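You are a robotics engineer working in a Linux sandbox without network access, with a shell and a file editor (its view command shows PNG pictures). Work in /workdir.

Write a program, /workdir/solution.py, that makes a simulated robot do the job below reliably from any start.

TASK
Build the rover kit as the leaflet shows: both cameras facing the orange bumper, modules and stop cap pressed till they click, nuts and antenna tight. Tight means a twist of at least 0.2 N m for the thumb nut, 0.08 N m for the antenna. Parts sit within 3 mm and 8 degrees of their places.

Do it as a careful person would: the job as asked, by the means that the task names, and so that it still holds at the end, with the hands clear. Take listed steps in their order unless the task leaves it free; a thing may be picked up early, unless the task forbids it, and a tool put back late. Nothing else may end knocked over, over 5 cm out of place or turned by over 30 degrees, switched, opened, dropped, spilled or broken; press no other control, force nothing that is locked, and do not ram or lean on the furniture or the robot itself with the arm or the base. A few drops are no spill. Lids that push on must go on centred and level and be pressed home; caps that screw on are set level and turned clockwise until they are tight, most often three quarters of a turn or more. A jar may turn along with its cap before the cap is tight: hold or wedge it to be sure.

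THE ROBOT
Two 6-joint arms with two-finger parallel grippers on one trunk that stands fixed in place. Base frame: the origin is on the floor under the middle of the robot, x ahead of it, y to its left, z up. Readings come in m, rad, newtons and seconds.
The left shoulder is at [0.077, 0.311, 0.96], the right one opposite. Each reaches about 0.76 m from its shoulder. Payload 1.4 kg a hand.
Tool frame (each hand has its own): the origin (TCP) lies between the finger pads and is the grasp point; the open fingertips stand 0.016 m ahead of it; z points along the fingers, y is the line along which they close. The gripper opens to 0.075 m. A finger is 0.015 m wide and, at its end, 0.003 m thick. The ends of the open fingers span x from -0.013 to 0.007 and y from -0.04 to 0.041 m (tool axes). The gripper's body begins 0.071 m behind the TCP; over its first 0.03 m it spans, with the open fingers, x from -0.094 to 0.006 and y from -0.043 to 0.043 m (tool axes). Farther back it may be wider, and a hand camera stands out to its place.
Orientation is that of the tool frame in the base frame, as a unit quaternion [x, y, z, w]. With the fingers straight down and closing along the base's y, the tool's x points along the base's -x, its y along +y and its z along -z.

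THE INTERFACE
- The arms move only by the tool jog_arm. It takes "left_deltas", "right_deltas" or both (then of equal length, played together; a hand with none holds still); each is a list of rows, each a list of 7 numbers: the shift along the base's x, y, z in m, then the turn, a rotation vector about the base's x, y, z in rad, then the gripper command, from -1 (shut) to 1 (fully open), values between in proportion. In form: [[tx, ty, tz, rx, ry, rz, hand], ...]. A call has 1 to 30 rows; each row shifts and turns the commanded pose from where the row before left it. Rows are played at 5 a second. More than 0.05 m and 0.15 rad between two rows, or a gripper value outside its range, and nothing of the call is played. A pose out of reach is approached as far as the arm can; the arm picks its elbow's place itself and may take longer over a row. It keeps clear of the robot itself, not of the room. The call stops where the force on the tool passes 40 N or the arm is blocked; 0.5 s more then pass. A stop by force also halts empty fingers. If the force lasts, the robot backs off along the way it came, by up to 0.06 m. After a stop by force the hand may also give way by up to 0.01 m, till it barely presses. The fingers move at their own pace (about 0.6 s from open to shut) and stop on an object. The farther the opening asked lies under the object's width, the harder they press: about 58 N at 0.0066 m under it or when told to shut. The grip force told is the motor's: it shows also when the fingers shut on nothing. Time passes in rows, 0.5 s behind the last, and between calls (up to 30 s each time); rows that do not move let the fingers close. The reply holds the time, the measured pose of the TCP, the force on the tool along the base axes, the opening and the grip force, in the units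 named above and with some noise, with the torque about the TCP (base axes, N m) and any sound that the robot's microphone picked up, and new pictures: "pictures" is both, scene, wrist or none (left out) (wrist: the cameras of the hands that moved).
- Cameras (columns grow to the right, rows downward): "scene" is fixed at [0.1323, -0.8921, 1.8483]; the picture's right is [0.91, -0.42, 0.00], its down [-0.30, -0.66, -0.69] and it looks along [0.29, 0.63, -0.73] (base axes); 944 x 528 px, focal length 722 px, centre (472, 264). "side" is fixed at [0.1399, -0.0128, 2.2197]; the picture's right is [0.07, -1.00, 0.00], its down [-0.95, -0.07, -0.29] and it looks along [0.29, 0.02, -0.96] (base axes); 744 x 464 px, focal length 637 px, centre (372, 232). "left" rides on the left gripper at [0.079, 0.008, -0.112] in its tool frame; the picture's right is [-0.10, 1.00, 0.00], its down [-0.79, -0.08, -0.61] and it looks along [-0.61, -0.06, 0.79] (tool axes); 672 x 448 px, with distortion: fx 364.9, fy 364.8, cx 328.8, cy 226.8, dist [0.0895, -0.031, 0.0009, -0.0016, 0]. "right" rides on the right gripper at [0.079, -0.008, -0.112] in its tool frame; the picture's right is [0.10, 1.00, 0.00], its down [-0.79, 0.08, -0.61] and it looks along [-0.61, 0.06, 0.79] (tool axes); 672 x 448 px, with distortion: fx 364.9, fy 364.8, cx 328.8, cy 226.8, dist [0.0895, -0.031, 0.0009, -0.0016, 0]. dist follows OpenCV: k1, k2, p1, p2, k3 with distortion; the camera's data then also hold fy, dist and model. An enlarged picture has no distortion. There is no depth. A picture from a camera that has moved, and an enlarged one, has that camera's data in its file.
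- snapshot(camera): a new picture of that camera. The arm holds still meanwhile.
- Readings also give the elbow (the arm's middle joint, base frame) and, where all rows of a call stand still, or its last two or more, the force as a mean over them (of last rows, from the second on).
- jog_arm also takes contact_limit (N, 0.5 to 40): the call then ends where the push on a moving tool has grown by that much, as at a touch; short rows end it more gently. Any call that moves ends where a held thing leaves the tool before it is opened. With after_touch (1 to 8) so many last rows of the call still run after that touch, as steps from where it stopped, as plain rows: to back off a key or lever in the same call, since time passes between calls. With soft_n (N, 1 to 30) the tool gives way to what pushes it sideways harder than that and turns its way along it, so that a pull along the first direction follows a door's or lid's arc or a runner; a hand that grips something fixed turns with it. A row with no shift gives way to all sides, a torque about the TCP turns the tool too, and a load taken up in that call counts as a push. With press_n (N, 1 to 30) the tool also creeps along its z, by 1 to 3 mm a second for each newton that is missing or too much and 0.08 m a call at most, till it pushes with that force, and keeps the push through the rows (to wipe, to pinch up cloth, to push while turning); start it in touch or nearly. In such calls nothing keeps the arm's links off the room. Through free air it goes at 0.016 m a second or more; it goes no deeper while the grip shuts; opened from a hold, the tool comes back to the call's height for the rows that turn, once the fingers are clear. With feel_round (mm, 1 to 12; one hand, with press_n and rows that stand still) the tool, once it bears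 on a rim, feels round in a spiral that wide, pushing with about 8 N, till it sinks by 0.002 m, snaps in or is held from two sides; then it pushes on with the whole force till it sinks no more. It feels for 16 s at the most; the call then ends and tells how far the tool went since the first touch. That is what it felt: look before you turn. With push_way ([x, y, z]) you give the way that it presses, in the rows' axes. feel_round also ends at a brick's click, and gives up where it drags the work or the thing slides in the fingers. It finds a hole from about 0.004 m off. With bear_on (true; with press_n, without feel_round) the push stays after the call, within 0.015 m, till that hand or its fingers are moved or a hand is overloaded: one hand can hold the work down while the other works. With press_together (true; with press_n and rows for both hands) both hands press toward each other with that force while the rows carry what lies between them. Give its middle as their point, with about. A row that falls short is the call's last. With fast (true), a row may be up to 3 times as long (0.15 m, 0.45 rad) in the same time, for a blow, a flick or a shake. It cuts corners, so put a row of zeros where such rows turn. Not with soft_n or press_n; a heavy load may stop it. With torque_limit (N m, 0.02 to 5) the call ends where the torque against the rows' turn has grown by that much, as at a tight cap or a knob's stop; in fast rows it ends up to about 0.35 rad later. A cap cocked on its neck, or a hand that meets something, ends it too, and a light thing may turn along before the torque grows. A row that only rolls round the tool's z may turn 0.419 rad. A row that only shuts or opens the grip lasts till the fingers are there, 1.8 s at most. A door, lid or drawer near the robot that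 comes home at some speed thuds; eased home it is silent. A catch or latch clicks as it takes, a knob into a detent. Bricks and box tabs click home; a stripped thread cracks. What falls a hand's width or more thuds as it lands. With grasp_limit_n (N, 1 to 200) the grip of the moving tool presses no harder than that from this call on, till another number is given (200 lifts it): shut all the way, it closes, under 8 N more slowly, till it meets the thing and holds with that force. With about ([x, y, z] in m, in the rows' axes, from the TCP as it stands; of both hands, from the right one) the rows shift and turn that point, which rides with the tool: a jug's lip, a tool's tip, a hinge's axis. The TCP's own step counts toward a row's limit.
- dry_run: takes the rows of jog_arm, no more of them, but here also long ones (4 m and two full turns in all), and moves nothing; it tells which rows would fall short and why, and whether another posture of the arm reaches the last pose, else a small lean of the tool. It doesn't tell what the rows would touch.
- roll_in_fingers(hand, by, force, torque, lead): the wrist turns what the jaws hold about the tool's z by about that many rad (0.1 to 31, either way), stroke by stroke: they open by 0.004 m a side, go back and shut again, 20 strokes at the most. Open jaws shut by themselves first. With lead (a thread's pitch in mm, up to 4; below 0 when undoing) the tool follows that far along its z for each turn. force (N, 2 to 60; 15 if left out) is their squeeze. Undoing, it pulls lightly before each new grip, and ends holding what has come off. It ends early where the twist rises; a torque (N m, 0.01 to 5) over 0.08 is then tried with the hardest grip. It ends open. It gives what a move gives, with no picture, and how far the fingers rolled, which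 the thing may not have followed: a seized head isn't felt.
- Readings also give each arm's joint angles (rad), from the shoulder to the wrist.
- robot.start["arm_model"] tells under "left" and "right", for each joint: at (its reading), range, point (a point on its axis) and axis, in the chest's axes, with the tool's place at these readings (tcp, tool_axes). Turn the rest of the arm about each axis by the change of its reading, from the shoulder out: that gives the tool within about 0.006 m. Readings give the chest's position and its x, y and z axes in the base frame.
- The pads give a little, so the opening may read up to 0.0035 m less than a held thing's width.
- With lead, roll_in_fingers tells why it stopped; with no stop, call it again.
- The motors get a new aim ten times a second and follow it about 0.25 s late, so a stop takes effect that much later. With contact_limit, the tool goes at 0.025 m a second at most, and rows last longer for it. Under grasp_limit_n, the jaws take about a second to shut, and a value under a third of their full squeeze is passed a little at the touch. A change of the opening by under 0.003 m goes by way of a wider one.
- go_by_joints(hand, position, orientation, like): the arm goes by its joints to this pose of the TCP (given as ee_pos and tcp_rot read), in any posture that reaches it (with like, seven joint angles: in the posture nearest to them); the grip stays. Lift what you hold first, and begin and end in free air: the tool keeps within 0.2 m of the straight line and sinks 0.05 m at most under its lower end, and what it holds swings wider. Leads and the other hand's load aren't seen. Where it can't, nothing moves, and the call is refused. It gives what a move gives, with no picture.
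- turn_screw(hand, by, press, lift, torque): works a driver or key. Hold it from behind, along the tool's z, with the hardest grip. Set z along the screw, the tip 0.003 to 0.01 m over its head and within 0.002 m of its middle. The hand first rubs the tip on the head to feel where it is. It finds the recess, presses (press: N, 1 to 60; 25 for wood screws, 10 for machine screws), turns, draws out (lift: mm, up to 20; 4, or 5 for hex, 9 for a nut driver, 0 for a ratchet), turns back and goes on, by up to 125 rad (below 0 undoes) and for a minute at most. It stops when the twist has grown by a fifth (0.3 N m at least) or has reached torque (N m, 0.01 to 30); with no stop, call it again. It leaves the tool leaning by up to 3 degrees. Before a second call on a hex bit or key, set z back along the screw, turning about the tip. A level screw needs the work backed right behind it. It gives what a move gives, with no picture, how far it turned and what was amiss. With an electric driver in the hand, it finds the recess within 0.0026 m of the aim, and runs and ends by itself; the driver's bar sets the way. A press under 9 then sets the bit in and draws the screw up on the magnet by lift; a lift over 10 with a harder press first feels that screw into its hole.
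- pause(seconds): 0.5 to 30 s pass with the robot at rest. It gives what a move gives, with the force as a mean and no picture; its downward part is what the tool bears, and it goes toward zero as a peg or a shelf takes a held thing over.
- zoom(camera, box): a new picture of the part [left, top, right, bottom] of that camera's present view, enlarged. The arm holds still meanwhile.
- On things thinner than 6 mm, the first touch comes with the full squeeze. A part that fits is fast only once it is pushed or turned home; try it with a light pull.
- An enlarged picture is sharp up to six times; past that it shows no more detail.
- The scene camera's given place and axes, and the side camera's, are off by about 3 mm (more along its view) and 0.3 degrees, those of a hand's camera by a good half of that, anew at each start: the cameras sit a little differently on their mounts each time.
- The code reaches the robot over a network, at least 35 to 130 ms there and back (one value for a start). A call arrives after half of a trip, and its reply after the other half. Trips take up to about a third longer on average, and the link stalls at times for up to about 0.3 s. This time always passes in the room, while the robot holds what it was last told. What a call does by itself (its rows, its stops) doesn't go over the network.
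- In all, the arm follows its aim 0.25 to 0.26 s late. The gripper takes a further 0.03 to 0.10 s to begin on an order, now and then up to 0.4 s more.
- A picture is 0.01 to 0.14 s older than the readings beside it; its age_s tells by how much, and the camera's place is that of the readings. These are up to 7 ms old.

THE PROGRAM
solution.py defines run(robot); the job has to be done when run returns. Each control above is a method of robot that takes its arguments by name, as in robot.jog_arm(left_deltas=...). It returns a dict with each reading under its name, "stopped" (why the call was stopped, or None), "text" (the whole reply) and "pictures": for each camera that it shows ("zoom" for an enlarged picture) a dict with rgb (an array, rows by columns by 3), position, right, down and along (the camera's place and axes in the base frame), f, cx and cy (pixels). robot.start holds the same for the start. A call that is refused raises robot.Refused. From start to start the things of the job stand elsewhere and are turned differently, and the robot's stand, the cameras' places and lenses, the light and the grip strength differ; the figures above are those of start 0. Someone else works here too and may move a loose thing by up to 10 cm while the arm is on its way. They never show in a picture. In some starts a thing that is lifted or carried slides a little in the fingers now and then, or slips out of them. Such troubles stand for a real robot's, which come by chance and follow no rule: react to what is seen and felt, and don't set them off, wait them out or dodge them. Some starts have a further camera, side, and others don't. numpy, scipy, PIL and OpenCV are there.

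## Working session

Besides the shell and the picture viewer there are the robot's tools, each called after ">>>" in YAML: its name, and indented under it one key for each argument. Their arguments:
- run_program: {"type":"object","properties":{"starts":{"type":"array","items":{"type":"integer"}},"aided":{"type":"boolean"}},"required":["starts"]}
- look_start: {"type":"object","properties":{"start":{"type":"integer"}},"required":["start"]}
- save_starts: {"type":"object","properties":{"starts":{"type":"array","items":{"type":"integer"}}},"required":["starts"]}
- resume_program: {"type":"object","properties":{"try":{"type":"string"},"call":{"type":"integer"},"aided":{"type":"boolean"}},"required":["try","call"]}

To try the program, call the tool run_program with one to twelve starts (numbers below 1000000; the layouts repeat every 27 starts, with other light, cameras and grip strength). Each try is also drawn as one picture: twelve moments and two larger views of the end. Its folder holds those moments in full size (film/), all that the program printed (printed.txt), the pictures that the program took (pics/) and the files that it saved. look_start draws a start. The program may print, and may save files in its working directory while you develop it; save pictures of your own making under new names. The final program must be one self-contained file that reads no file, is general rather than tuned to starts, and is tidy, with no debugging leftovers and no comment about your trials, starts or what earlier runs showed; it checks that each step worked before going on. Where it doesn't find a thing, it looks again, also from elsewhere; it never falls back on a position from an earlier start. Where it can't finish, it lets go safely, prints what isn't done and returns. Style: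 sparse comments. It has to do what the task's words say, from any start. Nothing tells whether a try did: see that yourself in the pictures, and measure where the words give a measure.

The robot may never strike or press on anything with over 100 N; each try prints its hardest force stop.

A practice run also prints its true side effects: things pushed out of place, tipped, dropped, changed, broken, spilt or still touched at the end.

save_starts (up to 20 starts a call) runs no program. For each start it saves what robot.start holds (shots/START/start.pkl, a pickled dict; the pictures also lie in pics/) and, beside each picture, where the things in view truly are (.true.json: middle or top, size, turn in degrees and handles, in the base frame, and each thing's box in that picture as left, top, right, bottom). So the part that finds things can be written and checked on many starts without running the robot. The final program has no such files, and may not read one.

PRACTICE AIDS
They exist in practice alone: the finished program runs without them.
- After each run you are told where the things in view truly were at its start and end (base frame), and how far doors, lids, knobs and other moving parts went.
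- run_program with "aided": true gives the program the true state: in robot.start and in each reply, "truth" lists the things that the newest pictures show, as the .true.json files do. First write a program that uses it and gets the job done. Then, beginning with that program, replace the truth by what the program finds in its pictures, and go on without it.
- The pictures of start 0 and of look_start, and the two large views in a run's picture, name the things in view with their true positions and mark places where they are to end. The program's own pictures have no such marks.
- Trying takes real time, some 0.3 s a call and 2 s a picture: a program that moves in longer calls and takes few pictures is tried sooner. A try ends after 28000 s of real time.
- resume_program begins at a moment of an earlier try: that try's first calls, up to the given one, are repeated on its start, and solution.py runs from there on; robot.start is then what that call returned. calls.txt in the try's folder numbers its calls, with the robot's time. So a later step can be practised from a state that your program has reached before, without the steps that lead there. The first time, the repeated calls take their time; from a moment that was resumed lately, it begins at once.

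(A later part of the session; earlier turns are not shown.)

```bash
cd /workdir; cat src/g_work.py dev/tail.py
```

```text
# ---------------------------------------------------------------- picking up and setting on

class Worker(Planner):
    def track(self, hands, part, point, size, sigma, axes=None):
        """Looks at a part that may have shifted by sigma, or by more; gives the share of its outline found."""
        views = [self.picture(h.side, point, size) for h in hands]
        start, best = self.belief.save(), (-1, None)
        for wider in (1, 3, 8):
            self.belief.restore(start)
            self.belief.loosen(part, wider * sigma, axes=axes)
            share = support(fit(self.belief, views, self.parts, self.scene()), part)[0]
            if share > best[0] + 0.06:
                best = share, self.belief.save()
            if best[0] > 0.66:
                break
        self.belief.restore(best[1])
        return best[0]

    def size_of(self, part):
        return float(np.clip(2 * part.model.radius + 0.03, 0.09, 0.3))

    def watch(self, hands, part, slide=0.5):
        """Measures how a held part lies in the fingers."""
        hand = next(h for h in self.hands if h.held is part)
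        sigma = slide * np.array([MM, 0.3 * MM, MM, 0.5 * DEG, 2 * DEG, 0.5 * DEG])
        return self.track(hands, part, apply(part.T, part.model.middle * (1, 1, 0.5)), self.size_of(part), sigma, hand.T)

    def sight(self, hands, part, doubt):
        """Measures where a part lies on the bench."""
        sigma = spread(doubt, 0, 0, 0 if part.name in ROUND else doubt)
        return self.track(hands, part, apply(part.T, part.model.middle), self.size_of(part), sigma)

    def pick(self, hand, part, G, width):
        hold = inv(G) @ part.T

        def goal(z):
            return shifted(part.T @ inv(hold), z * UP)

        self.make_way(hand, goal(0.02))
        self.travel(hand, goal(0.03), opening(width))
        self.sight([hand], part, 2.0)
        self.move(hand, goal(0.015), 0.008)
        self.settle(hand, goal(0.015), 1.5 * MM, 2)
        self.move(hand, goal(0), 0.006)
        self.settle(hand, goal(0), 1.5 * MM, 2)
        self.grip(hand, 0)
        if not -0.005 < hand.width - width < 0.003:
            self.grip(hand, opening(width))
            self.move(hand, goal(0.035), 0.01)
            raise Failed(f'missed the {part.name}')
        self.belief.attach(part, hand.tool)
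        hand.held = part
        self.belief.loosen(part, np.array([0.7 * MM, MM, 0.7 * MM, DEG, DEG, DEG]), axes=hand.T)
        self.move(hand, shifted(hand.T, 0.028 * UP), 0.008)

    def make_way(self, hand, T):
        if self.apart(hand, T) < 0.04:
            self.travel(self.other(hand), self.rest(self.other(hand)))

    def release(self, hand, host):
        self.belief.attach(hand.held, host)
        hand.held = None
        self.relax(hand)
        self.grip(hand, min(OPEN, hand.width + (0.009 if hand.width > 0.005 else 0.005)))

    def off(self, part, seat):
        """How far a part's foot lies from a seat, in base axes."""
        return gap(seat.T, part.T)

    def over(self, part, seat, height):
        return shifted(seat.T, height * UP) @ inv(part.local)

    def astray(self, part, seat):
        d = self.off(part, seat)
        return np.linalg.norm(d[:2]) + abs(d[5]) * part.model.radius * 0.6 * (part.name not in ROUND) + 0.015 * np.linalg.norm(d[3:5])

    def align(self, hand, part, seat, height, eyes):
        """Brings the held part over its seat by sight, coming down to this height."""
        for look in range(4):
            before = self.off(part, seat)
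            self.watch(eyes, part, 0.2 if look else 1.0)
            if look and np.linalg.norm((self.off(part, seat) - before)[:2]) < 1.5 * MM:
                break
            self.move(hand, self.over(part, seat, height + 0.003), 0.005)
        for _ in range(3):
            if self.astray(part, seat) < 0.8 * MM:
                break
            self.move(hand, self.over(part, seat, height), 0.005)

    def wiggle(self, hand, goal, radius, force):
        """Comes down to a pose with a light push, and circles there."""
        down = steps(hand.T, goal, 0.003)
        circle = [np.array([np.cos(a), np.sin(a), 0]) for a in np.linspace(0, 2 * np.pi, 8)] + [np.zeros(3)]
        pushes = [-force * UP * (i + 1) / len(down) for i in range(len(down))] + [0.2 * radius * c - force * UP for c in circle]
        return self.follow(hand, down + [shifted(goal, radius * MM * c) for c in circle], np.pad(pushes, ((0, 0), (0, 3))))

    def relax(self, hand):
        self.follow(hand, [hand.T] * 2, np.zeros(6))

    def enter(self, hand, part, seat, entry, eyes):
        """Gets the held part started on its seat."""
        for attempt in range(3):
            self.align(hand, part, seat, entry + 0.003, eyes)
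            for radius in (1.3, 2.0, 3.0):
                self.wiggle(hand, self.over(part, seat, max(0, entry - 0.008)), radius, 0.6 + radius / 2)
                if radius > 1.5 or self.off(part, seat)[2] > entry - 0.0045:
                    self.watch(eyes, part, 0.5)
                if self.off(part, seat)[2] < entry - 0.003:
                    return
            self.relax(hand)
            self.move(hand, self.over(part, seat, entry + 0.012), 0.005)
        raise Failed(f'the {part.name} does not go on')

    def press(self, hand, part, seat):
        """Pushes the held part home, harder if it should click and has not."""
        goal = self.over(part, seat, 0)
        path = steps(hand.T, goal, 0.008)
        self.follow(hand, path + [goal] * 2, np.outer([0] * len(path) + [1, 2], (0, 0, -1, 0, 0, 0)))
        for force in (4, 7):
            if part.name in CLICKS and 'snap' not in self.heard:
                self.follow(hand, [goal] * 3, np.array([0, 0, -force, 0, 0, 0]))

    def carry(self, hand, part, seat, entry):
        """Takes the held part to just over its seat, with the other hand looking on."""
        G = self.stance(hand, part, part.local, seat.T, entry + 0.008, hand.width + 3 * MM, -9)[1]
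        if part.name in ROUND:
            seat.put(pose(seat.T[:3, 3], turn(UP * wrap(yaw_of(G @ part.local) - yaw_of(seat.T))) @ seat.T[:3, :3]))
        poses = [shifted(G, z * UP) for z in (0, entry / 2, entry + 0.02, entry)]
        other = self.other(hand)
        V = self.vantage(other, part, poses)
        if np.abs(gap(other.T, V)).max() > 0.005:
            self.travel(other, V)
        self.travel(hand, poses[2])

    def seat(self, name, index):
        host, places, entry = SEATS[name]
        return Frame(pose(np.array(places[index]) * MM), self.named(host)), entry * MM

    def mount(self, part, index=0):
        seat, entry = self.seat(part.name, index)
        ease, hand, G, width = self.plan(part, seat.T, entry + 0.008)
        if hand is None:
            raise Failed(f'the {part.name} is out of reach')
        self.pick(hand, part, G, width)
        self.carry(hand, part, seat, entry)
        eyes, self.heard = [hand, self.other(hand)], ''
        self.enter(hand, part, seat, entry, eyes)
        self.press(hand, part, seat)
        self.release(hand, seat.parent)
        self.move(hand, shifted(hand.T, 0.025 * UP), 0.008)
        self.track(eyes, part, apply(part.T, part.model.middle), self.size_of(part), spread(1, 1.5, 1, 0 if part.name in ROUND else 1))
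        return hand, seat

    def drag(self, hand, part, goal):
        """Slides a flat part over the bench under two fingertips."""
        def path_for(tilt, swing):
            top = part.model.corners[:, 2].max()
            heading = self.bearing(hand, part.T[:3, 3]) + swing
            R = aim(heading, tilt)
            grip = inv(part.T) @ pose(apply(part.T, top * UP) - R @ TIP, R)
            return [T @ grip for T in [part.T] + steps(part.T, goal, 0.012, 0.08)]

        def ease(way):
            return min(self.ease(hand, shifted(T, z * UP), 0.045, part) for T in path_for(*way)[::4] for z in (0.005, 0.03))

        way = max(((t * DEG, s * DEG) for t in (40, 48, 56, 62) for s in (-20, -10, 0)), key=ease)
        self.travel(hand, shifted(path_for(*way)[0], 0.025 * UP), 0.045)
        self.sight([hand], part, 2.0)
        path, hold = path_for(*way), part.T
        self.move(hand, shifted(path[0], 0.003 * UP), 0.008)
        self.follow(hand, [path[0]] * 3, np.outer((1, 3, 4), (0, 0, -1, 0, 0, 0)))
        hold = inv(hand.T) @ hold
        self.follow(hand, path, np.r_[2.5 * unit(path[-1][:3, 3] - path[0][:3, 3]) - 4 * UP, 0, 0, 0])
        self.relax(hand)
        T = hand.T @ hold
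        part.local = flat(*T[:2, 3], BENCH, yaw_of(T))
        self.move(hand, shifted(hand.T, 0.04 * UP), 0.01)
        self.track([hand], part, part.T[:3, 3], 0.2, spread(4, 0, 0, 8))

    def named(self, name, index=0):
        return [b for b in self.parts if b.name == name][index]

    def post_grips(self, hand, base, post, poses, low):
        """Ways to hold a post while the base goes through these poses: (ease, tool poses), best first."""
        found, home = [], base.local
        for z in (low, low + 15, low + 30):
            points = [apply(T, np.array([*post, z]) * MM) for T in poses]
            for tilt in np.radians([52, 58, 64]):
                for swing in np.radians([-10, 5, 20, 35]) * -hand.sign:
                    path = [pose(p, aim(self.bearing(hand, p) + swing, tilt)) for p in points]
                    ease = 1.0
                    for k in (0, -1, len(poses) // 2):
                        base.local = poses[k]
                        ease = min(ease, self.ease(hand, path[k], 0.024, None, 0.2)) if ease > 0.2 else ease
                    found.append((ease - (z - low) / 300, path))
        base.local = home
        return sorted(found, key=lambda f: -f[0])[:8]

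    def shift_base(self, goal, low):
        """Slides and turns the base on the bench, with a hand on each side post."""
        base = self.named('base')
        poses = [base.T] + steps(base.T, goal, 0.005, 0.05)
        pairs = [(min(a, b, min(clearance(self.left.shape(A[k], 0.024), self.right.shape(B[k], 0.024), 0.03) for k in (0, -1)) / 0.03), A, B)
                 for a, A in self.post_grips(self.left, base, POSTS[0], poses, low)[:4]
                 for b, B in self.post_grips(self.right, base, POSTS[1], poses, low)[:4]]
        ease, *paths = max(pairs, key=lambda p: p[0])
        if ease < 0.2:
            raise Failed('the base is out of reach')
        paths = dict(zip(self.hands, paths))
        holds = {hand: inv(base.T) @ path[0] for hand, path in paths.items()}

        def behind(T):
            return shifted(T, -0.03 * T[:3, 2])

        for hand in self.hands:
            if hand is self.left:
                self.make_way(hand, paths[hand][0])
            self.travel(hand, behind(base.T @ holds[hand]), 0.024)
            self.track([hand], base, apply(base.T, (0, 0, 0.08)), 0.3, spread(0.5, 0, 0, 0.3))
            self.move(hand, base.T @ holds[hand], 0.008)
        for hand in self.hands:
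            hand.grip = 0
        self.play({hand: [hand.order] for hand in self.hands}, grasp_limit_n=20)
        marks = [apply(inv(base.T), hand.T[:3, 3]) for hand in self.hands]
        pushes = {hand: np.array([np.r_[3 * unit(B[:3, 3] - A[:3, 3]), 0, 0, 0] for A, B in zip(path, path[1:])]) for hand, path in paths.items()}
        self.play({hand: hand.orders(path[1:], pushes[hand] * np.minimum(1, np.arange(1, len(path))[:, None] / 3)) for hand, path in paths.items()})
        for _ in range(4):
            if max(np.linalg.norm(gap(hand.T, path[-1])[:2]) for hand, path in paths.items()) < 0.004:
                break
            self.play({hand: [displaced(hand.order, s * gap(hand.T, path[-1])) for s in (0.45, 0.9)] for hand, path in paths.items()})
        self.play({hand: hand.orders([hand.T] * 3) for hand in self.hands})
        was, now = marks[1] - marks[0], self.right.T[:3, 3] - self.left.T[:3, 3]
        T = flat(0, 0, BENCH, np.arctan2(now[1], now[0]) - np.arctan2(was[1], was[0]))
        base.local = shifted(T, ((self.left.T[:3, 3] + self.right.T[:3, 3]) / 2 - apply(T, np.mean(marks, 0))) * (1, 1, 0))
        for hand in self.hands:
            hand.grip = 0.024
        self.play({hand: [hand.order] for hand in self.hands}, grasp_limit_n=200)
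        self.play({hand: hand.orders(steps(hand.T, behind(hand.T), 0.008)) for hand in self.hands})
        self.track(self.hands, base, apply(base.T, (0, 0, 0.08)), 0.3, spread(2, 0, 0, 1.5))


CLICKS = ('driver', 'stereo camera', 'lidar', 'stop cap', 'mast')



# ======== development helpers
import pickle, time, base64, zlib
np.set_printoptions(precision=1,suppress=True,linewidth=200)
DBG=dict(calls=0,n=0,log=[],t=0,quiet=False)
def draw(view,edges,gamma=0.7):
    im=(255*(view.rgb/255.)**gamma).astype(np.uint8)
    for e in edges:
        if e.view is not view or not len(e): continue
        for uv,w in zip(e.place(),e.support()):
            cv2.circle(im,tuple(int(x) for x in uv*16),12,(0,255,255) if w>0.4 else (255,0,255),-1,cv2.LINE_AA,4)
    return im
def mm(d): return ' '.join('%.1f'%x for x in np.r_[d[:3]/MM,d[3:]/DEG])
def say(*a): print('%d/%.0f'%(DBG['calls'],DBG['t']),*a)
_fit=fit
def fit(belief,views,bodies,scene,*a,**k):
    edges=_fit(belief,views,bodies,scene,*a,**k); DBG['edges']=edges; DBG.setdefault('fits',[]).append(([draw(v,edges) for v in views],views,edges,[support(edges,b) for b in bodies],list(bodies)))
    return edges
def save_fit(part=None,share=None):
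    fits=DBG.pop('fits',[])
    if not fits: return ''
    ims,views,edges,sup,bodies=fits[-1] if part is None else min(fits,key=lambda f:abs(f[3][f[4].index(part)][0]-share))
    for im,v in zip(ims,views):
        if v.frame.parent is not None: im=im[::-1,::-1]
        cv2.imwrite('v%04d.jpg'%v.number,im[...,::-1],[cv2.IMWRITE_JPEG_QUALITY,85])
    return 'v%s x%d '%([v.number for v in views],len(fits))+' '.join('%s %.2f/%d'%(b.name[:5],*s) for b,s in zip(bodies,sup) if s[1]>12 and (b is part or b.name=='base' or s[0]<0.5))
class Spy:
    def __init__(s,robot): s.robot=robot; s.start=robot.start; s.Refused=robot.Refused
    def __getattr__(s,name):
        def call(**k):
            t0=time.time(); r=getattr(s.robot,name)(**k); W=DBG.setdefault('wall',{}); W[name]=W.get(name,0)+time.time()-t0; DBG['calls']+=1; DBG['t']=r.get('time',DBG['t'])
            extra=[l for l in r.get('text','').split('\n') if l and not l.startswith(('left','right','chest','time','stops so far'))] if name not in('zoom','snapshot') else []
            if extra: say('   >>',name,extra)
            return r
        return call
def wrap_method(cls,name,before=None,after=None):
    f=getattr(cls,name)
    def g(self,*a,**k):
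        x=before(self,*a,**k) if before else None
        r=f(self,*a,**k)
        if after: after(self,r,x,*a,**k)
        return r
    setattr(cls,name,g)
def _number(self,r,x,*a): r.number=DBG['calls']
wrap_method(Rig,'picture',after=_number)
wrap_method(Rig,'look',after=lambda self,r,x,*a,**k:say('  look',save_fit()))
def _track(self,r,x,hands,part,*a,**k):
    s=DBG.get('seat'); say('  track',save_fit(part,r),'| moved',mm(gap(x,part.T)),*(('| off',mm(gap(s.T,part.T))) if s is not None and np.linalg.norm(gap(s.T,part.T)[:2])<0.03 else ()))
wrap_method(Worker,'track',lambda self,hands,part,*a,**k:part.T,_track)
def _follow(self,r,x,hand,path,push=None,**k):
    F=None if push is None else np.broadcast_to(push,(len(path),6))[-1]
    DBG['log'].append(dict(side=hand.side,q0=x[0],order0=x[1],q=hand.q,order=hand.order,lead=hand.lead,push=F,held=hand.held and hand.held.name,n=len(path),ok=r,offset=x[2],aimed=hand.aimed))
    if not DBG['quiet']: say('   ',hand.side[0],'move n',len(path),'err',mm(gap(path[-1],hand.T)),*(() if push is None else ('push',F[:3],'F',self.reply[hand.side+'_contact_force'])),'w %.1f'%(hand.width*1000))
wrap_method(Rig,'follow',lambda self,hand,*a,**k:(hand.q,hand.order,hand.offset),_follow)
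wrap_method(Rig,'grip',after=lambda self,r,x,hand,*a,**k:say('   ',hand.side[0],'grip w %.1f'%(hand.width*1000),self.reply[hand.side+'_finger_force']))
def tilt_of(T): return np.arccos(-T[2,2])/DEG
wrap_method(Planner,'plan',lambda *a,**k:time.process_time(),lambda self,r,x,part,*a,**k:say('PLAN',part.name,'%.2f'%r[0],*((r[1].side,'tilt %.0f head %.0f'%(tilt_of(r[2]),heading_of(r[2])/DEG)) if r[1] else ()),'%.1fs'%(time.process_time()-x)))
def _carry(self,hand,part,seat,*a): DBG['seat']=seat
wrap_method(Worker,'carry',_carry)
wrap_method(Rig,'route',lambda *a:time.process_time(),lambda self,r,x,hand,goal,width,margin:(r is None or time.process_time()-x>4) and say('    route',hand.side,margin,r and len(r),'%.1fs'%(time.process_time()-x)))
def known_world(rig,W,side=1.0):
    M=kit_models()
    for n,T in W:
        b=Body(n,M[n],np.array(T)); rig.parts.append(b); rig.belief.loosen(b,spread(side,0.05,0.02,0 if n in ROUND else 0.7))
        if 'deck' in n:
            b=Body('bars',M['bars'],shifted(np.array(T),-0.016*UP)); rig.parts.append(b)
def part(rig,n,i=0): return [b for b in rig.parts if b.name==n][i]
def state(rig,h,tag=''):
    r=rig.reply; s=h.side
    say(tag,'tool',mm(np.r_[h.T[:3,3],0,0,0])[:-12],'F',r[s+'_contact_force'],'M',r[s+'_moment'],'w',r[s+'_grip_width'],r[s+'_finger_force'],'lead',mm(gap(forward(h.q)[0],h.order)),r['stopped'])
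# checkpoints
import io, types
def _reg():
    return {k:v for k,v in globals().items() if isinstance(v,type) and v.__module__==__name__}
class _P(pickle.Pickler):
    def persistent_id(s,o):
        if isinstance(o,type) and o.__name__ in _reg() and _reg()[o.__name__] is o: return ('class',o.__name__)
        if isinstance(o,Model): return ('model',s.names.get(id(o)))
        if isinstance(o,Spy): return ('robot',0)
class _U(pickle.Unpickler):
    def persistent_load(s,p): return {'class':lambda n:_reg()[n],'model':lambda n:s.M.get(n) or gripper_model(0.075),'robot':lambda n:s.robot}[p[0]](p[1])
def checkpoint(rig,tag):
    f=io.BytesIO(); p=_P(f,4); p.names={id(b.model):b.name for b in rig.parts}
    keep=rig.__dict__.pop('reply',None); rig.belief.P=rig.belief.P; p.dump((rig.__dict__,DBG['calls'],tag)); rig.reply=keep
    open('ck_%04d.pkl'%DBG['calls'],'wb').write(zlib.compress(f.getvalue())); say('==== checkpoint',tag)
    pickle.dump(DBG['log'],open('log.pkl','wb'))
def restore(cls,robot,text):
    u=_U(io.BytesIO(zlib.decompress(base64.b85decode(text)))); u.M=kit_models(); u.robot=robot
    d,DBG['calls'],tag=u.load(); rig=cls.__new__(cls); rig.__dict__.update(d); rig.reply=robot.start
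    for h in rig.hands: h.tool.model=gripper_model(round(h.width,3))
    return rig,tag
def script(robot,stages,cls=None):
    cls=cls or Worker; robot=Spy(robot); names=[n for n,_ in stages]
    if 'CK' in globals(): rig,tag=restore(cls,robot,CK); stages=stages[names.index(tag):]
    else: rig=cls(robot)
    try:
        for n,f in stages:
            if DBG['calls']: checkpoint(rig,n)
            DBG['seat']=None; f(rig)
    except Failed as e: say('FAILED',e)
    finally: pickle.dump(DBG['log'],open('log.pkl','wb')); say('wall',{k:round(v) for k,v in DBG.get('wall',{}).items()},'cpu %.0f'%time.process_time()); print(' '*1500)
```

View /workdir/runs/012_start0/film.png

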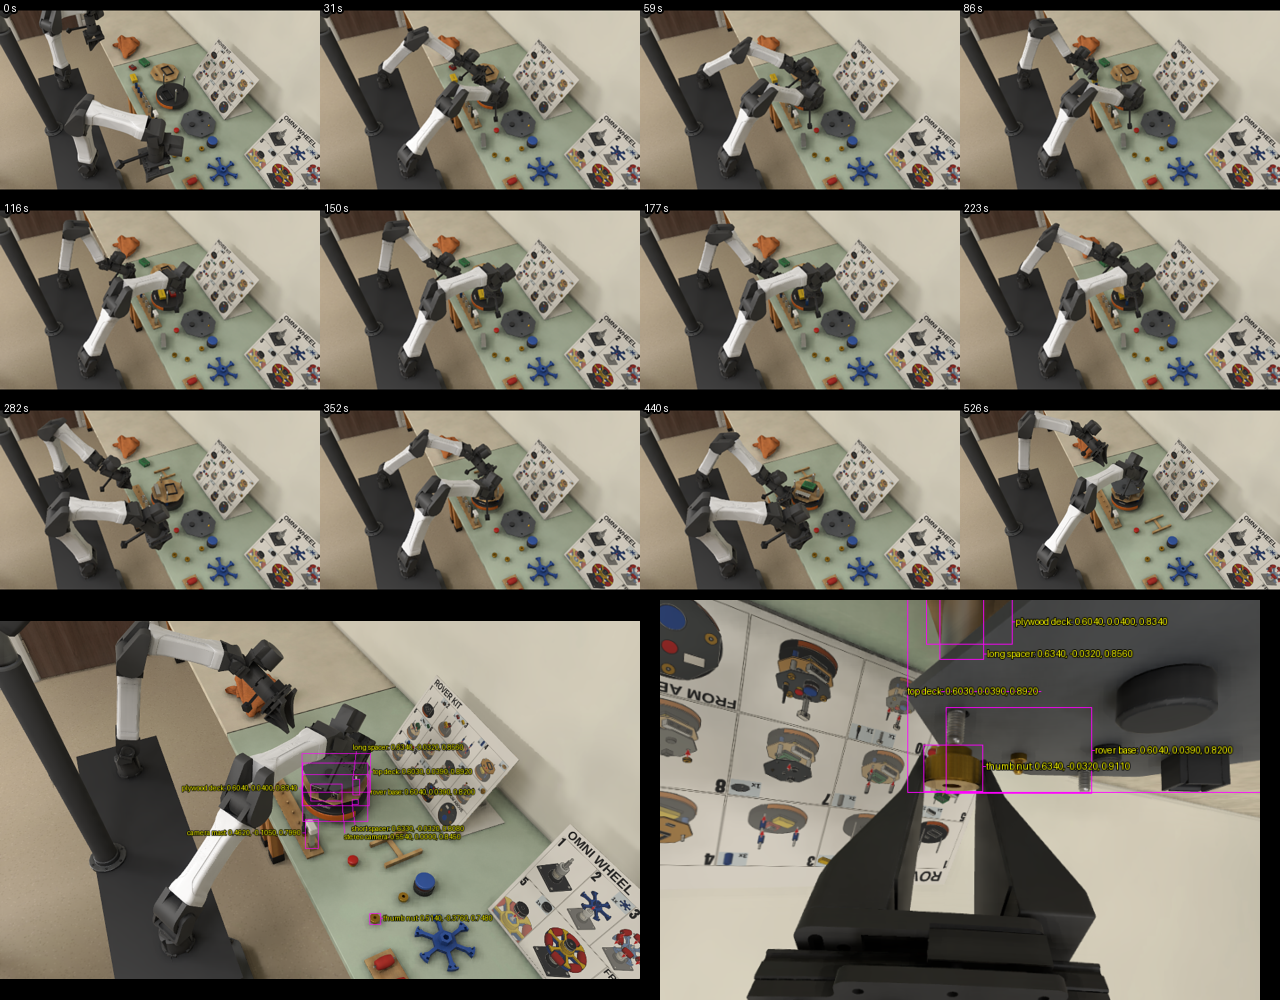

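```bash
cd /workdir/runs/012_start0; awk '/checkpoint shift2/,0' printed.txt | cut -c1-200 | grep -v '^ *$'
```

```text
175/268 ==== checkpoint shift2
176/282     r move n 21 err -0.4 -0.5 2.0 0.1 -0.1 0.1 w 32.4
177/286     l move n 11 err -2.2 -1.3 -0.5 0.1 0.3 0.2 w 23.7
178/286   track v[178] x1 base 0.70/270 | moved 0.0 -0.2 0.0 -0.0 0.0 -0.1
179/288     l move n 4 err -0.1 1.5 0.1 -0.0 0.3 -0.1 w 23.7
180/292     r move n 15 err 0.8 -1.4 -0.2 0.1 -0.1 -0.1 w 24.5
181/292   track v[181] x1 base 0.76/264 | moved -0.2 0.5 0.0 -0.0 0.0 -0.1
182/294     r move n 4 err -0.9 -1.2 0.2 -0.0 0.1 -0.1 w 24.5
193/308   track v[192, 193] x1 base 0.73/555 | moved 1.7 -0.3 0.0 -0.0 0.0 -1.3
193/308 base off 2.8 -0.7 0.0 -0.0 0.0 1.0
193/308 ==== checkpoint drag
194/314     l move n 15 err -0.3 0.1 1.2 -0.2 0.1 -0.3 w 44.8
195/314   track v[195] x1 compu 0.70/132 | moved -0.5 1.9 0.0 -0.0 0.0 -0.2
196/316     l move n 3 err -0.2 0.0 0.0 0.1 0.2 0.2 w 44.8
197/317     l move n 3 err -0.3 0.2 -1.3 -0.1 -0.0 0.0 push [ 0  0 -4] F [-4.1, -1.6, 6.8] w 44.8
198/320     l move n 13 err -2.3 -3.9 -0.6 -0.3 0.3 -0.7 push [-2.  -1.5 -4. ] F [3.0, 1.2, 3.8] w 44.8
199/321     l move n 2 err 1.1 0.5 1.3 0.3 -0.3 0.2 push [0. 0. 0.] F [0.8, 1.1, -0.4] w 44.8
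200/323     l move n 5 err 0.0 -0.1 -0.5 0.2 -0.1 0.2 w 44.8
201/323   track v[201] x1 compu 0.78/102 | moved 1.0 1.9 0.0 0.0 -0.0 -0.0
201/323 dragged off 0.0 -1.6 0.0 0.0 -0.0 -0.5
201/323 ==== checkpoint computer
201/323 PLAN computer 1.00 left tilt 44 head -36 0.1s
202/327     l move n 14 err 0.8 -0.7 -0.2 0.0 -0.2 -0.1 w 63.9
203/327   track v[203] x1 base 0.44/115 compu 0.84/111 | moved 1.1 -0.5 0.0 -0.0 0.0 0.0
204/330     l move n 2 err -1.1 0.2 -1.4 0.1 0.0 0.0 w 63.9
205/331     l move n 3 err 0.0 0.5 0.4 0.1 -0.2 0.0 w 63.9
206/332     l grip w 49.0 58.0
207/334     l move n 4 err 0.4 0.1 1.0 -0.1 0.0 0.1 w 49.0
208/336     r move n 5 err -0.2 1.5 -0.6 -0.2 -0.0 -0.2 w 23.9
209/343     l move n 17 err 0.4 0.6 -1.3 0.0 0.3 -0.1 w 49.0
211/343   track v[210, 211] x1 base 0.77/234 compu 0.77/205 | moved 0.3 0.5 -0.1 0.3 -0.4 -0.5 | off 0.6 1.2 30.6 0.4 -0.2 -0.6
212/346     l move n 3 err -0.8 0.8 -5.4 -0.0 0.1 -0.2 w 49.0
214/346   track v[213, 214] x1 base 0.79/273 compu 0.79/222 | moved -0.2 0.1 -0.2 -0.2 0.0 0.0 | off -1.1 0.8 12.4 -0.2 0.2 -0.1
215/348     l move n 1 err -1.2 0.1 -2.7 -0.2 0.3 -0.1 w 49.0
216/348     l move n 1 err -0.4 -0.8 0.5 0.2 0.2 -0.1 w 49.0
217/349     l move n 1 err 0.7 0.0 2.2 0.0 -0.2 0.2 w 49.0
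218/352     l move n 14 err 0.4 0.8 -2.6 0.3 -0.0 0.1 push [ 0.   0.  -1.2] F [9.0, -3.1, 0.4] w 49.0
219/354     l move n 3 err -0.6 0.3 -0.0 0.0 0.1 0.0 push [ 0  0 -2] F [-3.8, 1.0, -1.3] w 49.0
220/355     l move n 2 err 0.2 -0.1 0.7 -0.0 -0.1 -0.0 push [0. 0. 0.] F [2.0, -0.5, -1.2] w 49.0
221/356     l grip w 58.1 0.1
222/357     l move n 4 err 0.7 -0.9 1.0 -0.1 0.0 -0.0 w 58.1
224/357   track v[223, 224] x1 base 0.78/319 compu 0.77/167 | moved -0.3 0.5 0.1 -0.3 -0.8 -0.4 | off -1.0 0.9 0.1 -0.2 -0.7 -0.4
224/357 ==== checkpoint l0
224/357 PLAN long spacer 0.80 left tilt 48 head -28 0.5s
225/364     l move n 12 err -0.6 -1.1 2.6 0.0 -0.1 0.0 w 31.8
226/364   track v[226] x1 base 0.54/223 long  0.75/80 | moved -0.5 0.1 0.0 -0.0 -0.0 -0.0
227/367     l move n 3 err 0.4 0.6 0.2 -0.1 -0.2 0.0 w 31.8
228/368     l move n 3 err -1.0 1.3 0.5 -0.1 -0.2 0.1 w 31.8
229/368     l move n 1 err -0.2 -0.2 0.6 0.1 0.2 -0.4 w 31.8
230/370     l grip w 16.9 58.1
231/371     l move n 4 err 0.6 -0.6 0.7 0.0 -0.2 -0.1 w 16.9
232/373     r move n 4 err -0.1 -0.9 0.8 -0.1 -0.1 0.0 w 23.9
233/377     l move n 13 err 0.1 1.4 0.2 0.2 0.1 0.2 w 16.6
235/377   track v[234, 235] x1 base 0.76/34 long  0.80/121 | moved 1.8 0.8 0.5 -0.3 -0.1 0.1 | off 1.8 2.3 89.7 -0.1 -0.1 0.3
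236/380     l move n 3 err 0.2 0.4 -0.7 0.1 -0.1 -0.2 w 16.6
238/380   track v[237, 238] x1 base 0.77/60 long  0.73/120 | moved -0.6 -0.7 -0.9 0.2 0.2 -0.1 | off -0.3 -0.2 73.4 0.4 0.2 -0.3
239/383     l move n 14 err -0.6 0.0 -6.8 0.1 0.5 0.4 push [ 0.   0.  -1.2] F [1.4, -0.6, -0.5] w 16.6
240/386     l move n 9 err 0.1 -0.2 -0.8 -0.2 0.2 0.2 push [ 0  0 -2] F [2.1, -0.8, 2.9] w 16.6
241/387     l move n 2 err 0.1 -0.1 0.4 -0.0 -0.1 -0.0 push [0. 0. 0.] F [-2.7, 0.8, 0.3] w 16.6
242/388     l grip w 25.8 0.0
243/389     l move n 4 err 0.4 -0.3 1.0 0.0 -0.1 -0.0 w 25.8
245/389   track v[244, 245] x1 base 0.66/49 long  0.75/140 | moved 0.4 0.2 0.4 0.3 -0.1 -0.0 | off 0.4 -0.2 -0.4 0.1 0.1 0.1
245/389 ==== checkpoint l1
245/389 PLAN long spacer 0.79 right tilt 48 head 16 1.0s
246/396     l move n 14 err -1.7 -0.7 2.5 -0.4 -0.1 0.1 w 25.8
247/399     r move n 13 err -2.1 0.9 -1.8 -0.2 0.3 0.3 w 31.6
248/399   track v[248] x1 base 0.61/287 long  0.78/78 | moved -0.1 -0.1 0.0 -0.0 -0.0 -0.0
249/401     r move n 2 err 0.3 0.1 0.2 -0.1 -0.1 0.0 w 31.6
250/402     r move n 3 err -0.1 -0.1 -0.3 0.0 -0.1 0.1 w 31.6
251/403     r grip w 16.8 57.9
252/404     r move n 4 err 0.2 1.1 -0.0 0.2 -0.2 0.1 w 16.8
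253/409     l move n 17 err 0.6 1.3 -0.5 0.0 0.2 0.1 w 25.8
254/414     r move n 13 err 1.5 2.6 0.5 0.3 -0.3 -0.2 w 16.8
256/414   track v[255, 256] x1 base 0.61/57 long  0.81/137 | moved -0.8 1.1 -0.9 -0.6 0.5 0.1 | off 0.9 3.8 88.6 -0.4 0.3 -0.1
257/417     r move n 3 err -0.1 0.1 -1.0 -0.1 0.3 0.0 w 16.8
259/417   track v[258, 259] x1 base 0.73/82 long  0.78/140 | moved -0.5 -0.3 -0.5 -0.2 0.0 0.1 | off -0.9 -0.3 73.5 -0.3 0.3 0.1
260/418     r move n 1 err -0.3 -0.1 -1.0 -0.2 0.2 -0.1 w 16.8
261/422     r move n 13 err -0.9 0.5 -6.7 0.1 0.2 0.1 push [ 0.   0.  -1.2] F [-3.5, -2.0, -0.7] w 16.8
262/424     r move n 9 err -0.5 0.1 -2.3 0.1 -0.2 0.2 push [ 0  0 -2] F [-2.1, -0.7, -1.5] w 16.8
263/425     r move n 2 err 0.7 0.4 0.9 0.2 -0.4 -0.0 push [0. 0. 0.] F [0.1, 0.0, 2.8] w 16.8
264/426     r grip w 26.1 0.0
265/427     r move n 4 err -0.7 -0.7 0.8 0.1 -0.3 0.1 w 26.1
267/427   track v[266, 267] x1 base 0.76/20 long  0.77/137 | moved 0.9 0.0 1.8 -0.2 0.1 0.0 | off 0.6 0.2 -0.5 -0.1 -0.0 0.2
267/427 ==== checkpoint l2
267/427 PLAN long spacer 0.81 left tilt 44 head -37 1.4s
268/434     r move n 15 err 0.6 -1.5 -0.4 0.1 -0.2 -0.1 w 26.1
269/438     l move n 13 err -1.2 -2.6 -0.2 0.1 0.0 -0.0 w 31.8
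270/438   track v[270] x1 base 0.69/191 long  0.71/79 | moved -0.1 -0.2 0.0 0.0 -0.0 -0.0
271/440     l move n 2 err -0.9 0.7 -0.5 -0.1 -0.1 -0.0 w 31.8
272/441     l move n 3 err -0.3 0.8 -0.5 0.1 0.1 0.1 w 31.8
273/442     l grip w 16.8 58.1
274/444     l move n 4 err 0.5 0.5 -0.3 -0.1 0.0 0.0 w 16.8
275/448     r move n 16 err 1.5 0.1 0.0 -0.2 0.1 -0.2 w 26.1
276/452     l move n 12 err 0.1 -0.9 -1.1 0.1 -0.0 -0.2 w 16.8
278/452   track v[277, 278] x1 base 0.71/83 long  0.80/113 | moved 0.4 2.0 0.3 -0.1 0.1 0.1 | off 0.5 1.2 88.2 0.0 0.1 -0.0
279/454     l move n 3 err 1.5 1.1 0.9 -0.1 0.1 0.2 w 16.8
281/454   track v[280, 281] x1 base 0.75/102 long  0.80/112 | moved -0.4 0.1 -0.1 0.0 0.1 0.0 | off 1.0 1.2 75.8 -0.0 0.2 0.3
282/456     l move n 1 err 0.9 1.3 -0.2 0.0 -0.0 -0.0 w 16.8
283/457     l move n 1 err -1.1 -0.0 0.4 0.1 -0.0 -0.2 w 16.8
284/458     l move n 1 err -0.1 -0.3 0.3 0.1 -0.1 -0.0 w 16.8
285/461     l move n 13 err -0.5 -0.0 -3.7 0.2 0.3 0.1 push [ 0.   0.  -1.2] F [6.8, -2.1, 1.4] w 16.8
286/463     l move n 10 err -0.3 0.3 -0.9 -0.1 -0.2 -0.0 push [ 0  0 -2] F [1.5, 0.1, 4.5] w 16.8
287/465     l move n 2 err 0.2 -0.8 0.9 -0.1 -0.3 -0.1 push [0. 0. 0.] F [1.9, -0.6, 0.1] w 16.8
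288/466     l grip w 25.7 0.1
289/467     l move n 4 err 0.5 -0.6 0.2 -0.0 -0.2 -0.1 w 25.7
291/467   track v[290, 291] x1 base 0.76/77 long  0.76/146 | moved 0.7 -0.4 0.2 0.2 0.2 -0.0 | off 0.5 -0.2 -0.7 0.1 -0.0 -0.0
291/467 ==== checkpoint top
291/467 PLAN top deck 1.00 right tilt 44 head 1 0.3s
292/472     r move n 13 err -0.8 1.1 0.4 -0.0 -0.3 0.1 w 41.9
293/472   track v[293] x1 base 0.83/29 top d 0.77/295 | moved 0.1 -0.4 -0.0 -0.0 0.0 -0.1
294/474     r move n 3 err 1.3 0.2 1.4 0.1 -0.3 -0.3 w 41.9
295/475     r move n 1 err -1.9 -0.9 -1.6 0.2 0.3 0.0 w 41.9
296/476     r move n 1 err 0.2 -0.1 1.1 -0.1 0.1 0.0 w 41.9
297/477     r move n 3 err -1.0 0.3 -0.4 -0.1 0.1 0.2 w 41.9
298/478     r grip w 26.9 57.6
299/479     r move n 4 err 1.0 0.7 -0.1 -0.0 -0.3 0.1 w 26.9
300/482     l move n 9 err -1.1 -0.7 1.4 -0.2 0.0 0.1 w 25.7
301/488     r move n 14 err -0.1 -2.1 1.5 0.0 -0.0 -0.3 w 26.9
303/488   track v[302, 303] x1 base 0.71/53 top d 0.79/583 | moved -0.7 0.5 -0.9 -0.3 -0.0 -0.3 | off -0.7 -1.8 39.6 -0.2 -0.0 -0.6
304/491     r move n 3 err -0.7 -0.0 -0.0 -0.2 0.2 0.1 w 26.9
306/491   track v[305, 306] x1 base 0.79/24 top d 0.77/608 | moved -0.5 -0.3 0.7 0.0 0.0 -0.1 | off -1.3 -0.4 25.4 -0.2 0.2 -0.0
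307/493     r move n 1 err -0.6 -0.6 -1.2 -0.2 0.2 -0.1 w 26.9
308/494     r move n 1 err 0.8 0.7 0.4 0.1 -0.2 0.0 w 26.9
309/495     r move n 1 err -0.9 0.0 -1.6 -0.0 0.2 0.1 w 26.9
310/498     r move n 13 err -0.1 -0.3 -5.7 -0.2 0.3 -0.2 push [ 0.   0.  -1.2] F [-4.1, -2.5, -3.4] w 26.9
311/499     r move n 3 err -0.4 0.4 -1.0 -0.1 -0.0 0.0 push [ 0  0 -2] F [0.5, 1.3, 0.0] w 26.9
312/500     r move n 2 err -0.1 -0.0 0.2 0.1 -0.1 -0.0 push [0. 0. 0.] F [0.9, 1.1, 0.1] w 26.9
313/501     r grip w 36.0 0.0
314/503     r move n 4 err 0.8 0.9 -0.6 0.1 -0.2 0.0 w 36.0
316/503   track v[315, 316] x1 base 0.70/105 top d 0.78/658 | moved -0.3 -0.2 0.6 0.1 0.1 -0.0 | off -0.7 0.2 -0.4 -0.0 0.0 0.0
316/503 ==== checkpoint nut0
316/503 PLAN nut 1.00 right tilt 44 head -4 0.2s
317/510     r move n 16 err -0.6 1.6 1.9 0.1 -0.1 0.2 w 39.8
318/510   track v[318] x1 nut 0.79/65 | moved 0.3 -0.1 -0.0 0.0 0.0 0.0
319/512     r move n 3 err -0.1 -1.8 -0.5 0.1 0.2 -0.2 w 39.8
320/512     r move n 1 err 0.0 -1.4 0.5 0.0 0.2 -0.3 w 39.8
321/514     r move n 3 err -1.7 0.4 0.5 0.0 0.2 0.0 w 39.8
322/514     r move n 1 err 2.1 0.1 1.3 -0.2 -0.2 0.3 w 39.8
323/515     r move n 1 err 0.2 0.2 -0.5 -0.0 -0.1 0.0 w 39.8
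324/516     r grip w 23.9 57.6
325/517     r move n 4 err -0.4 -0.0 0.3 0.2 -0.0 -0.4 w 23.9
326/522     r move n 15 err 1.1 -1.8 -1.4 -0.1 -0.1 -0.0 w 23.9
328/522   track v[327, 328] x1 base 0.74/61 nut 0.76/95 | moved -2.6 1.3 0.1 -0.1 0.4 0.1 | off -1.5 -0.5 32.7 -0.2 0.3 0.1
329/525     r move n 3 err -1.2 0.6 -1.8 -0.2 0.1 0.0 w 23.9
331/525   track v[330, 331] x1 base 0.76/61 nut 0.75/95 | moved -0.7 -0.9 -1.9 -0.1 0.2 0.0 | off -1.9 -0.3 16.2 -0.3 0.4 0.0
332/526     r move n 1 err 0.0 0.1 -0.9 0.1 0.1 0.1 w 23.9
332/526 ==== checkpoint end
332/526 wall {'jog_arm': 626, 'zoom': 165} cpu 136
```

```bash
cd /workdir/runs; for s in 3 7; do echo == $s; grep -E 'checkpoint|PLAN|>>|FAILED|route|base off|dragged|x[23] ' 012_start$s/printed.txt | cut -c1-170; done; cat ../dev/ck.sh ../dev/mk.sh; cat ../dev/mock.py; head -c 600 012_start0/calls.txt; tail -3 012_start0/calls.txt
```

```text
== 3
8/16 ==== checkpoint shift1
25/43 base off -0.2 -1.9 0.0 0.0 -0.0 0.4
25/43 ==== checkpoint driver
25/43 PLAN driver 1.00 left tilt 44 head 14 0.2s
46/78   track v[45, 46] x3 base 0.74/529 drive 0.64/128 | moved 1.1 1.7 -0.2 -0.3 -0.5 0.2 | off 4.7 -0.8 7.0 -0.8 -1.9 -0.1
49/84   track v[48, 49] x3 base 0.75/518 drive 0.64/122 | moved -0.0 -0.1 -0.6 -0.0 0.3 -0.0 | off 4.6 -1.2 6.9 -0.5 -0.7 0.1
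65/101   track v[64, 65] x3 base 0.74/541 drive 0.79/129 | moved 1.1 3.7 -0.7 0.4 -0.2 0.2 | off 4.0 1.8 6.6 -0.2 -1.3 0.1
83/125    >> jog_arm ['heard: snap']
88/129 ==== checkpoint battery
88/129 PLAN battery 1.00 left tilt 44 head -13 0.2s
107/162 ==== checkpoint s0
107/162 PLAN short spacer 0.66 left tilt 58 head -10 0.7s
131/197 ==== checkpoint s1
131/197 PLAN short spacer 0.81 left tilt 44 head -16 1.3s
154/234 ==== checkpoint s2
154/234 PLAN short spacer 0.81 left tilt 44 head -21 0.9s
175/267 ==== checkpoint ply
175/267 PLAN plywood deck 0.33 left tilt 52 head 1 0.5s
195/299 ==== checkpoint stereo
195/299 PLAN stereo camera 0.98 right tilt 44 head 95 0.2s
217/334   track v[216, 217] x2 base 0.73/407 stere 0.78/320 | moved 1.1 1.2 5.7 0.3 -0.7 0.0 | off 0.8 -0.1 1.3 -0.2 -0.5 -0.1
217/334 ==== checkpoint shift2
232/374 base off 1.8 -3.4 0.0 -0.0 0.0 -3.1
232/374 ==== checkpoint drag
240/390 dragged off -2.4 0.3 0.0 -0.0 -0.0 0.1
240/390 ==== checkpoint computer
240/390 PLAN computer 1.00 left tilt 44 head -35 0.1s
261/425 ==== checkpoint l0
261/425 PLAN long spacer 0.73 left tilt 52 head -26 0.5s
283/464 ==== checkpoint l1
283/464 PLAN long spacer 0.77 right tilt 48 head 17 0.9s
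305/504 ==== checkpoint l2
305/504 PLAN long spacer 0.81 left tilt 44 head -35 1.4s
326/542 ==== checkpoint top
326/542 PLAN top deck 1.00 right tilt 44 head 3 0.2s
348/576 ==== checkpoint nut0
348/576 PLAN nut 0.96 right tilt 48 head 2 0.4s
363/601 ==== checkpoint end
== 7
8/16 ==== checkpoint shift1
25/41 base off 0.7 -3.4 0.0 0.0 -0.0 2.2
25/41 ==== checkpoint driver
25/41 PLAN driver 1.00 left tilt 44 head 27 0.2s
61/90    >> jog_arm ['heard: snap']
62/90    >> jog_arm ['heard: pop']
66/93 ==== checkpoint battery
66/93 PLAN battery 1.00 left tilt 44 head 16 0.2s
92/125 ==== checkpoint s0
92/125 PLAN short spacer 0.69 left tilt 55 head -13 0.9s
113/154 ==== checkpoint s1
113/154 PLAN short spacer 0.81 left tilt 44 head -19 1.3s
125/176   track v[124, 125] x2 base 0.78/202 short 0.81/89 | moved -1.4 -0.1 1.9 0.0 0.1 0.0 | off 0.6 0.9 131.1 0.1 0.1 0.3
140/194 ==== checkpoint s2
140/194 PLAN short spacer 0.82 left tilt 44 head -24 0.9s
163/225 ==== checkpoint ply
163/225 PLAN plywood deck 0.33 left tilt 52 head -4 0.5s
184/256 ==== checkpoint stereo
184/256 PLAN stereo camera 1.00 right tilt 44 head 75 0.3s
191/268     route right 0.018 5 4.2s
199/284    >> jog_arm ['heard: snap']
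205/289 ==== checkpoint shift2
220/322 base off 1.8 -1.5 0.0 -0.0 0.0 -1.1
220/322 ==== checkpoint drag
228/339 dragged off -1.9 -0.7 0.0 -0.0 0.0 -0.9
228/339 ==== checkpoint computer
228/339 PLAN computer 1.00 left tilt 44 head -61 0.1s
252/374   track v[251, 252] x2 base 0.80/261 compu 0.77/162 | moved 2.4 -0.8 1.7 -0.7 0.4 -0.1 | off 0.5 0.2 0.4 -0.4 0.8 -0.0
252/374 ==== checkpoint l0
252/374 PLAN long spacer 0.78 left tilt 48 head -29 0.6s
273/415 ==== checkpoint l1
273/415 PLAN long spacer 0.81 right tilt 44 head 15 0.8s
294/448 ==== checkpoint l2
294/448 PLAN long spacer 0.81 left tilt 44 head -38 1.3s
314/480 ==== checkpoint top
314/480 PLAN top deck 1.00 right tilt 44 head 10 0.3s
337/515 ==== checkpoint nut0
337/515 PLAN nut 1.00 right tilt 44 head -1 0.1s
350/535 ==== checkpoint end
#!/bin/bash
# ck.sh RUN CALL -> dev/ck.py
python3 -c "
import base64,sys
print('CK='+repr(base64.b85encode(open('/workdir/runs/$1/ck_%04d.pkl'%$2,'rb').read()).decode()))" > /workdir/dev/ck.py; ls -la /workdir/dev/ck.py
#!/bin/bash
cd /workdir; cat src/[a-y]_*.py dev/tail.py "${@/#/dev/}" > solution.py; python3 -m py_compile solution.py; date
import sys,pickle,os,time
import numpy as np
src=open('/workdir/solution.py').read()
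os.makedirs('/tmp/mock',exist_ok=True); os.chdir('/tmp/mock')
exec(compile(src,'/workdir/solution.py','exec'))
STOP={}
wrap_method(Worker,'pick',lambda self,hand,part,G,width:STOP.update({hand.side:width}))
def fit(*a,**k): return []
DBG['quiet']=True
class Mock:
    class Refused(Exception): pass
    def __init__(s,n):
        s.start=pickle.load(open(f'/workdir/shots/{n}/start.pkl','rb')); s.t=0; s.calls=0; s.pics=0
        s.T={h:pose(s.start[h+'_ee_pos'],Rotation.from_quat(s.start[h+'_tcp_rot']).as_matrix()) for h in('left','right')}
        s.mount={h:inv(s.T[h])@camera_pose(s.start['pictures'][h]) for h in s.T}; s.w={h:0.075 for h in s.T}
    def reply(s):
        r=dict(stopped=None,time=round(s.t,1),text='',pictures={}); s.calls+=1
        for h,T in s.T.items():
            g=1 if h=='left' else -1
            q,m=inverse(shifted(T,-np.array([0.06,0.3*g,0.96])))
            if m<0: print('OUT OF REACH',h,q,m)
            q=q*(-g,1,1,1,g,-g)+(0,0,np.pi/2,0,np.pi/2,0)
            r.update({h+'_ee_pos':list(T[:3,3]),h+'_tcp_rot':list(Rotation.from_matrix(T[:3,:3]).as_quat()),h+'_joint angles':list(np.insert(q,2,0)),h+'_grip_width':s.w[h],h+'_contact_force':[0,0,0],h+'_moment':[0,0,0],h+'_finger_force':0})
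        return r
    def jog_arm(s,**k):
        for h in s.T:
            rows=k.get(h+'_deltas',[]); assert len(rows)<=30
            for r in rows:
                assert np.linalg.norm(r[:3])<=0.05 and np.linalg.norm(r[3:6])<=0.15
                s.T[h]=pose(s.T[h][:3,3]+r[:3],turn(r[3:6])@s.T[h][:3,:3]); s.w[h]=max((r[6]+1)/2*0.075,STOP.get(h,0.008) if r[6]<-0.99 else 0)
        s.t+=0.5+0.2*max(len(k.get(h+'_deltas',[])) for h in s.T)
        return s.reply()
    def pause(s,seconds): s.t+=seconds; return s.reply()
    def zoom(s,camera,box):
        p=dict(s.start['pictures'][camera]); s.pics+=1
        H,W=p['rgb'].shape[:2]; assert 0<=box[0]<box[2]<=W and 0<=box[1]<box[3]<=H,box
        if camera in s.T:
            C=s.T[camera]@s.mount[camera]; p.update(position=C[:3,3],right=C[:3,0],down=C[:3,1],along=C[:3,2])
        k=W/(box[2]-box[0]); p.update(f=p['f']*k,cx=(p['cx']-box[0])*k,cy=(p['cy']-box[1])*k,rgb=p['rgb']*0+128); p.pop('dist',0)
        return dict(pictures={'zoom':p},stopped=None)
if __name__=='__main__':
    m=Mock(int(sys.argv[1])); t=time.time(); run(m); print('sim',m.t,'calls',m.calls,'pics',m.pics,'cpu',time.time()-t)
1 3.3 s jog_arm
2 3.3 s zoom
3 8.0 s jog_arm
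4 8.1 s zoom
5 12.1 s jog_arm
6 12.3 s zoom
7 17.1 s jog_arm
8 17.2 s zoom
9 24.8 s jog_arm
10 24.9 s zoom
11 26.7 s jog_arm
12 28.6 s jog_arm
13 28.6 s zoom
14 30.5 s jog_arm
15 32.3 s jog_arm
16 34.3 s jog_arm
17 35.3 s jog_arm
18 36.4 s jog_arm
19 37.6 s jog_arm
20 38.5 s jog_arm
21 39.9 s jog_arm
22 40.0 s zoom
23 40.1 s zoom
24 46.0 s jog_arm
25 46.1 s zoom
26 47.7 s jog_arm
27 48.9 s jog_arm
28 50.4 s jog_arm
29 51.8 s jog_arm
30 53.5 s jog_arm
31 59.5 s jog_arm
32 59.5 s zoom
33 59.6 s zoom
34 61.8 s jog_arm
35 61.9 s zoom
36 62.0 s zoom
37 6330 524.6 s zoom
331 524.7 s zoom
332 526.1 s jog_arm
```

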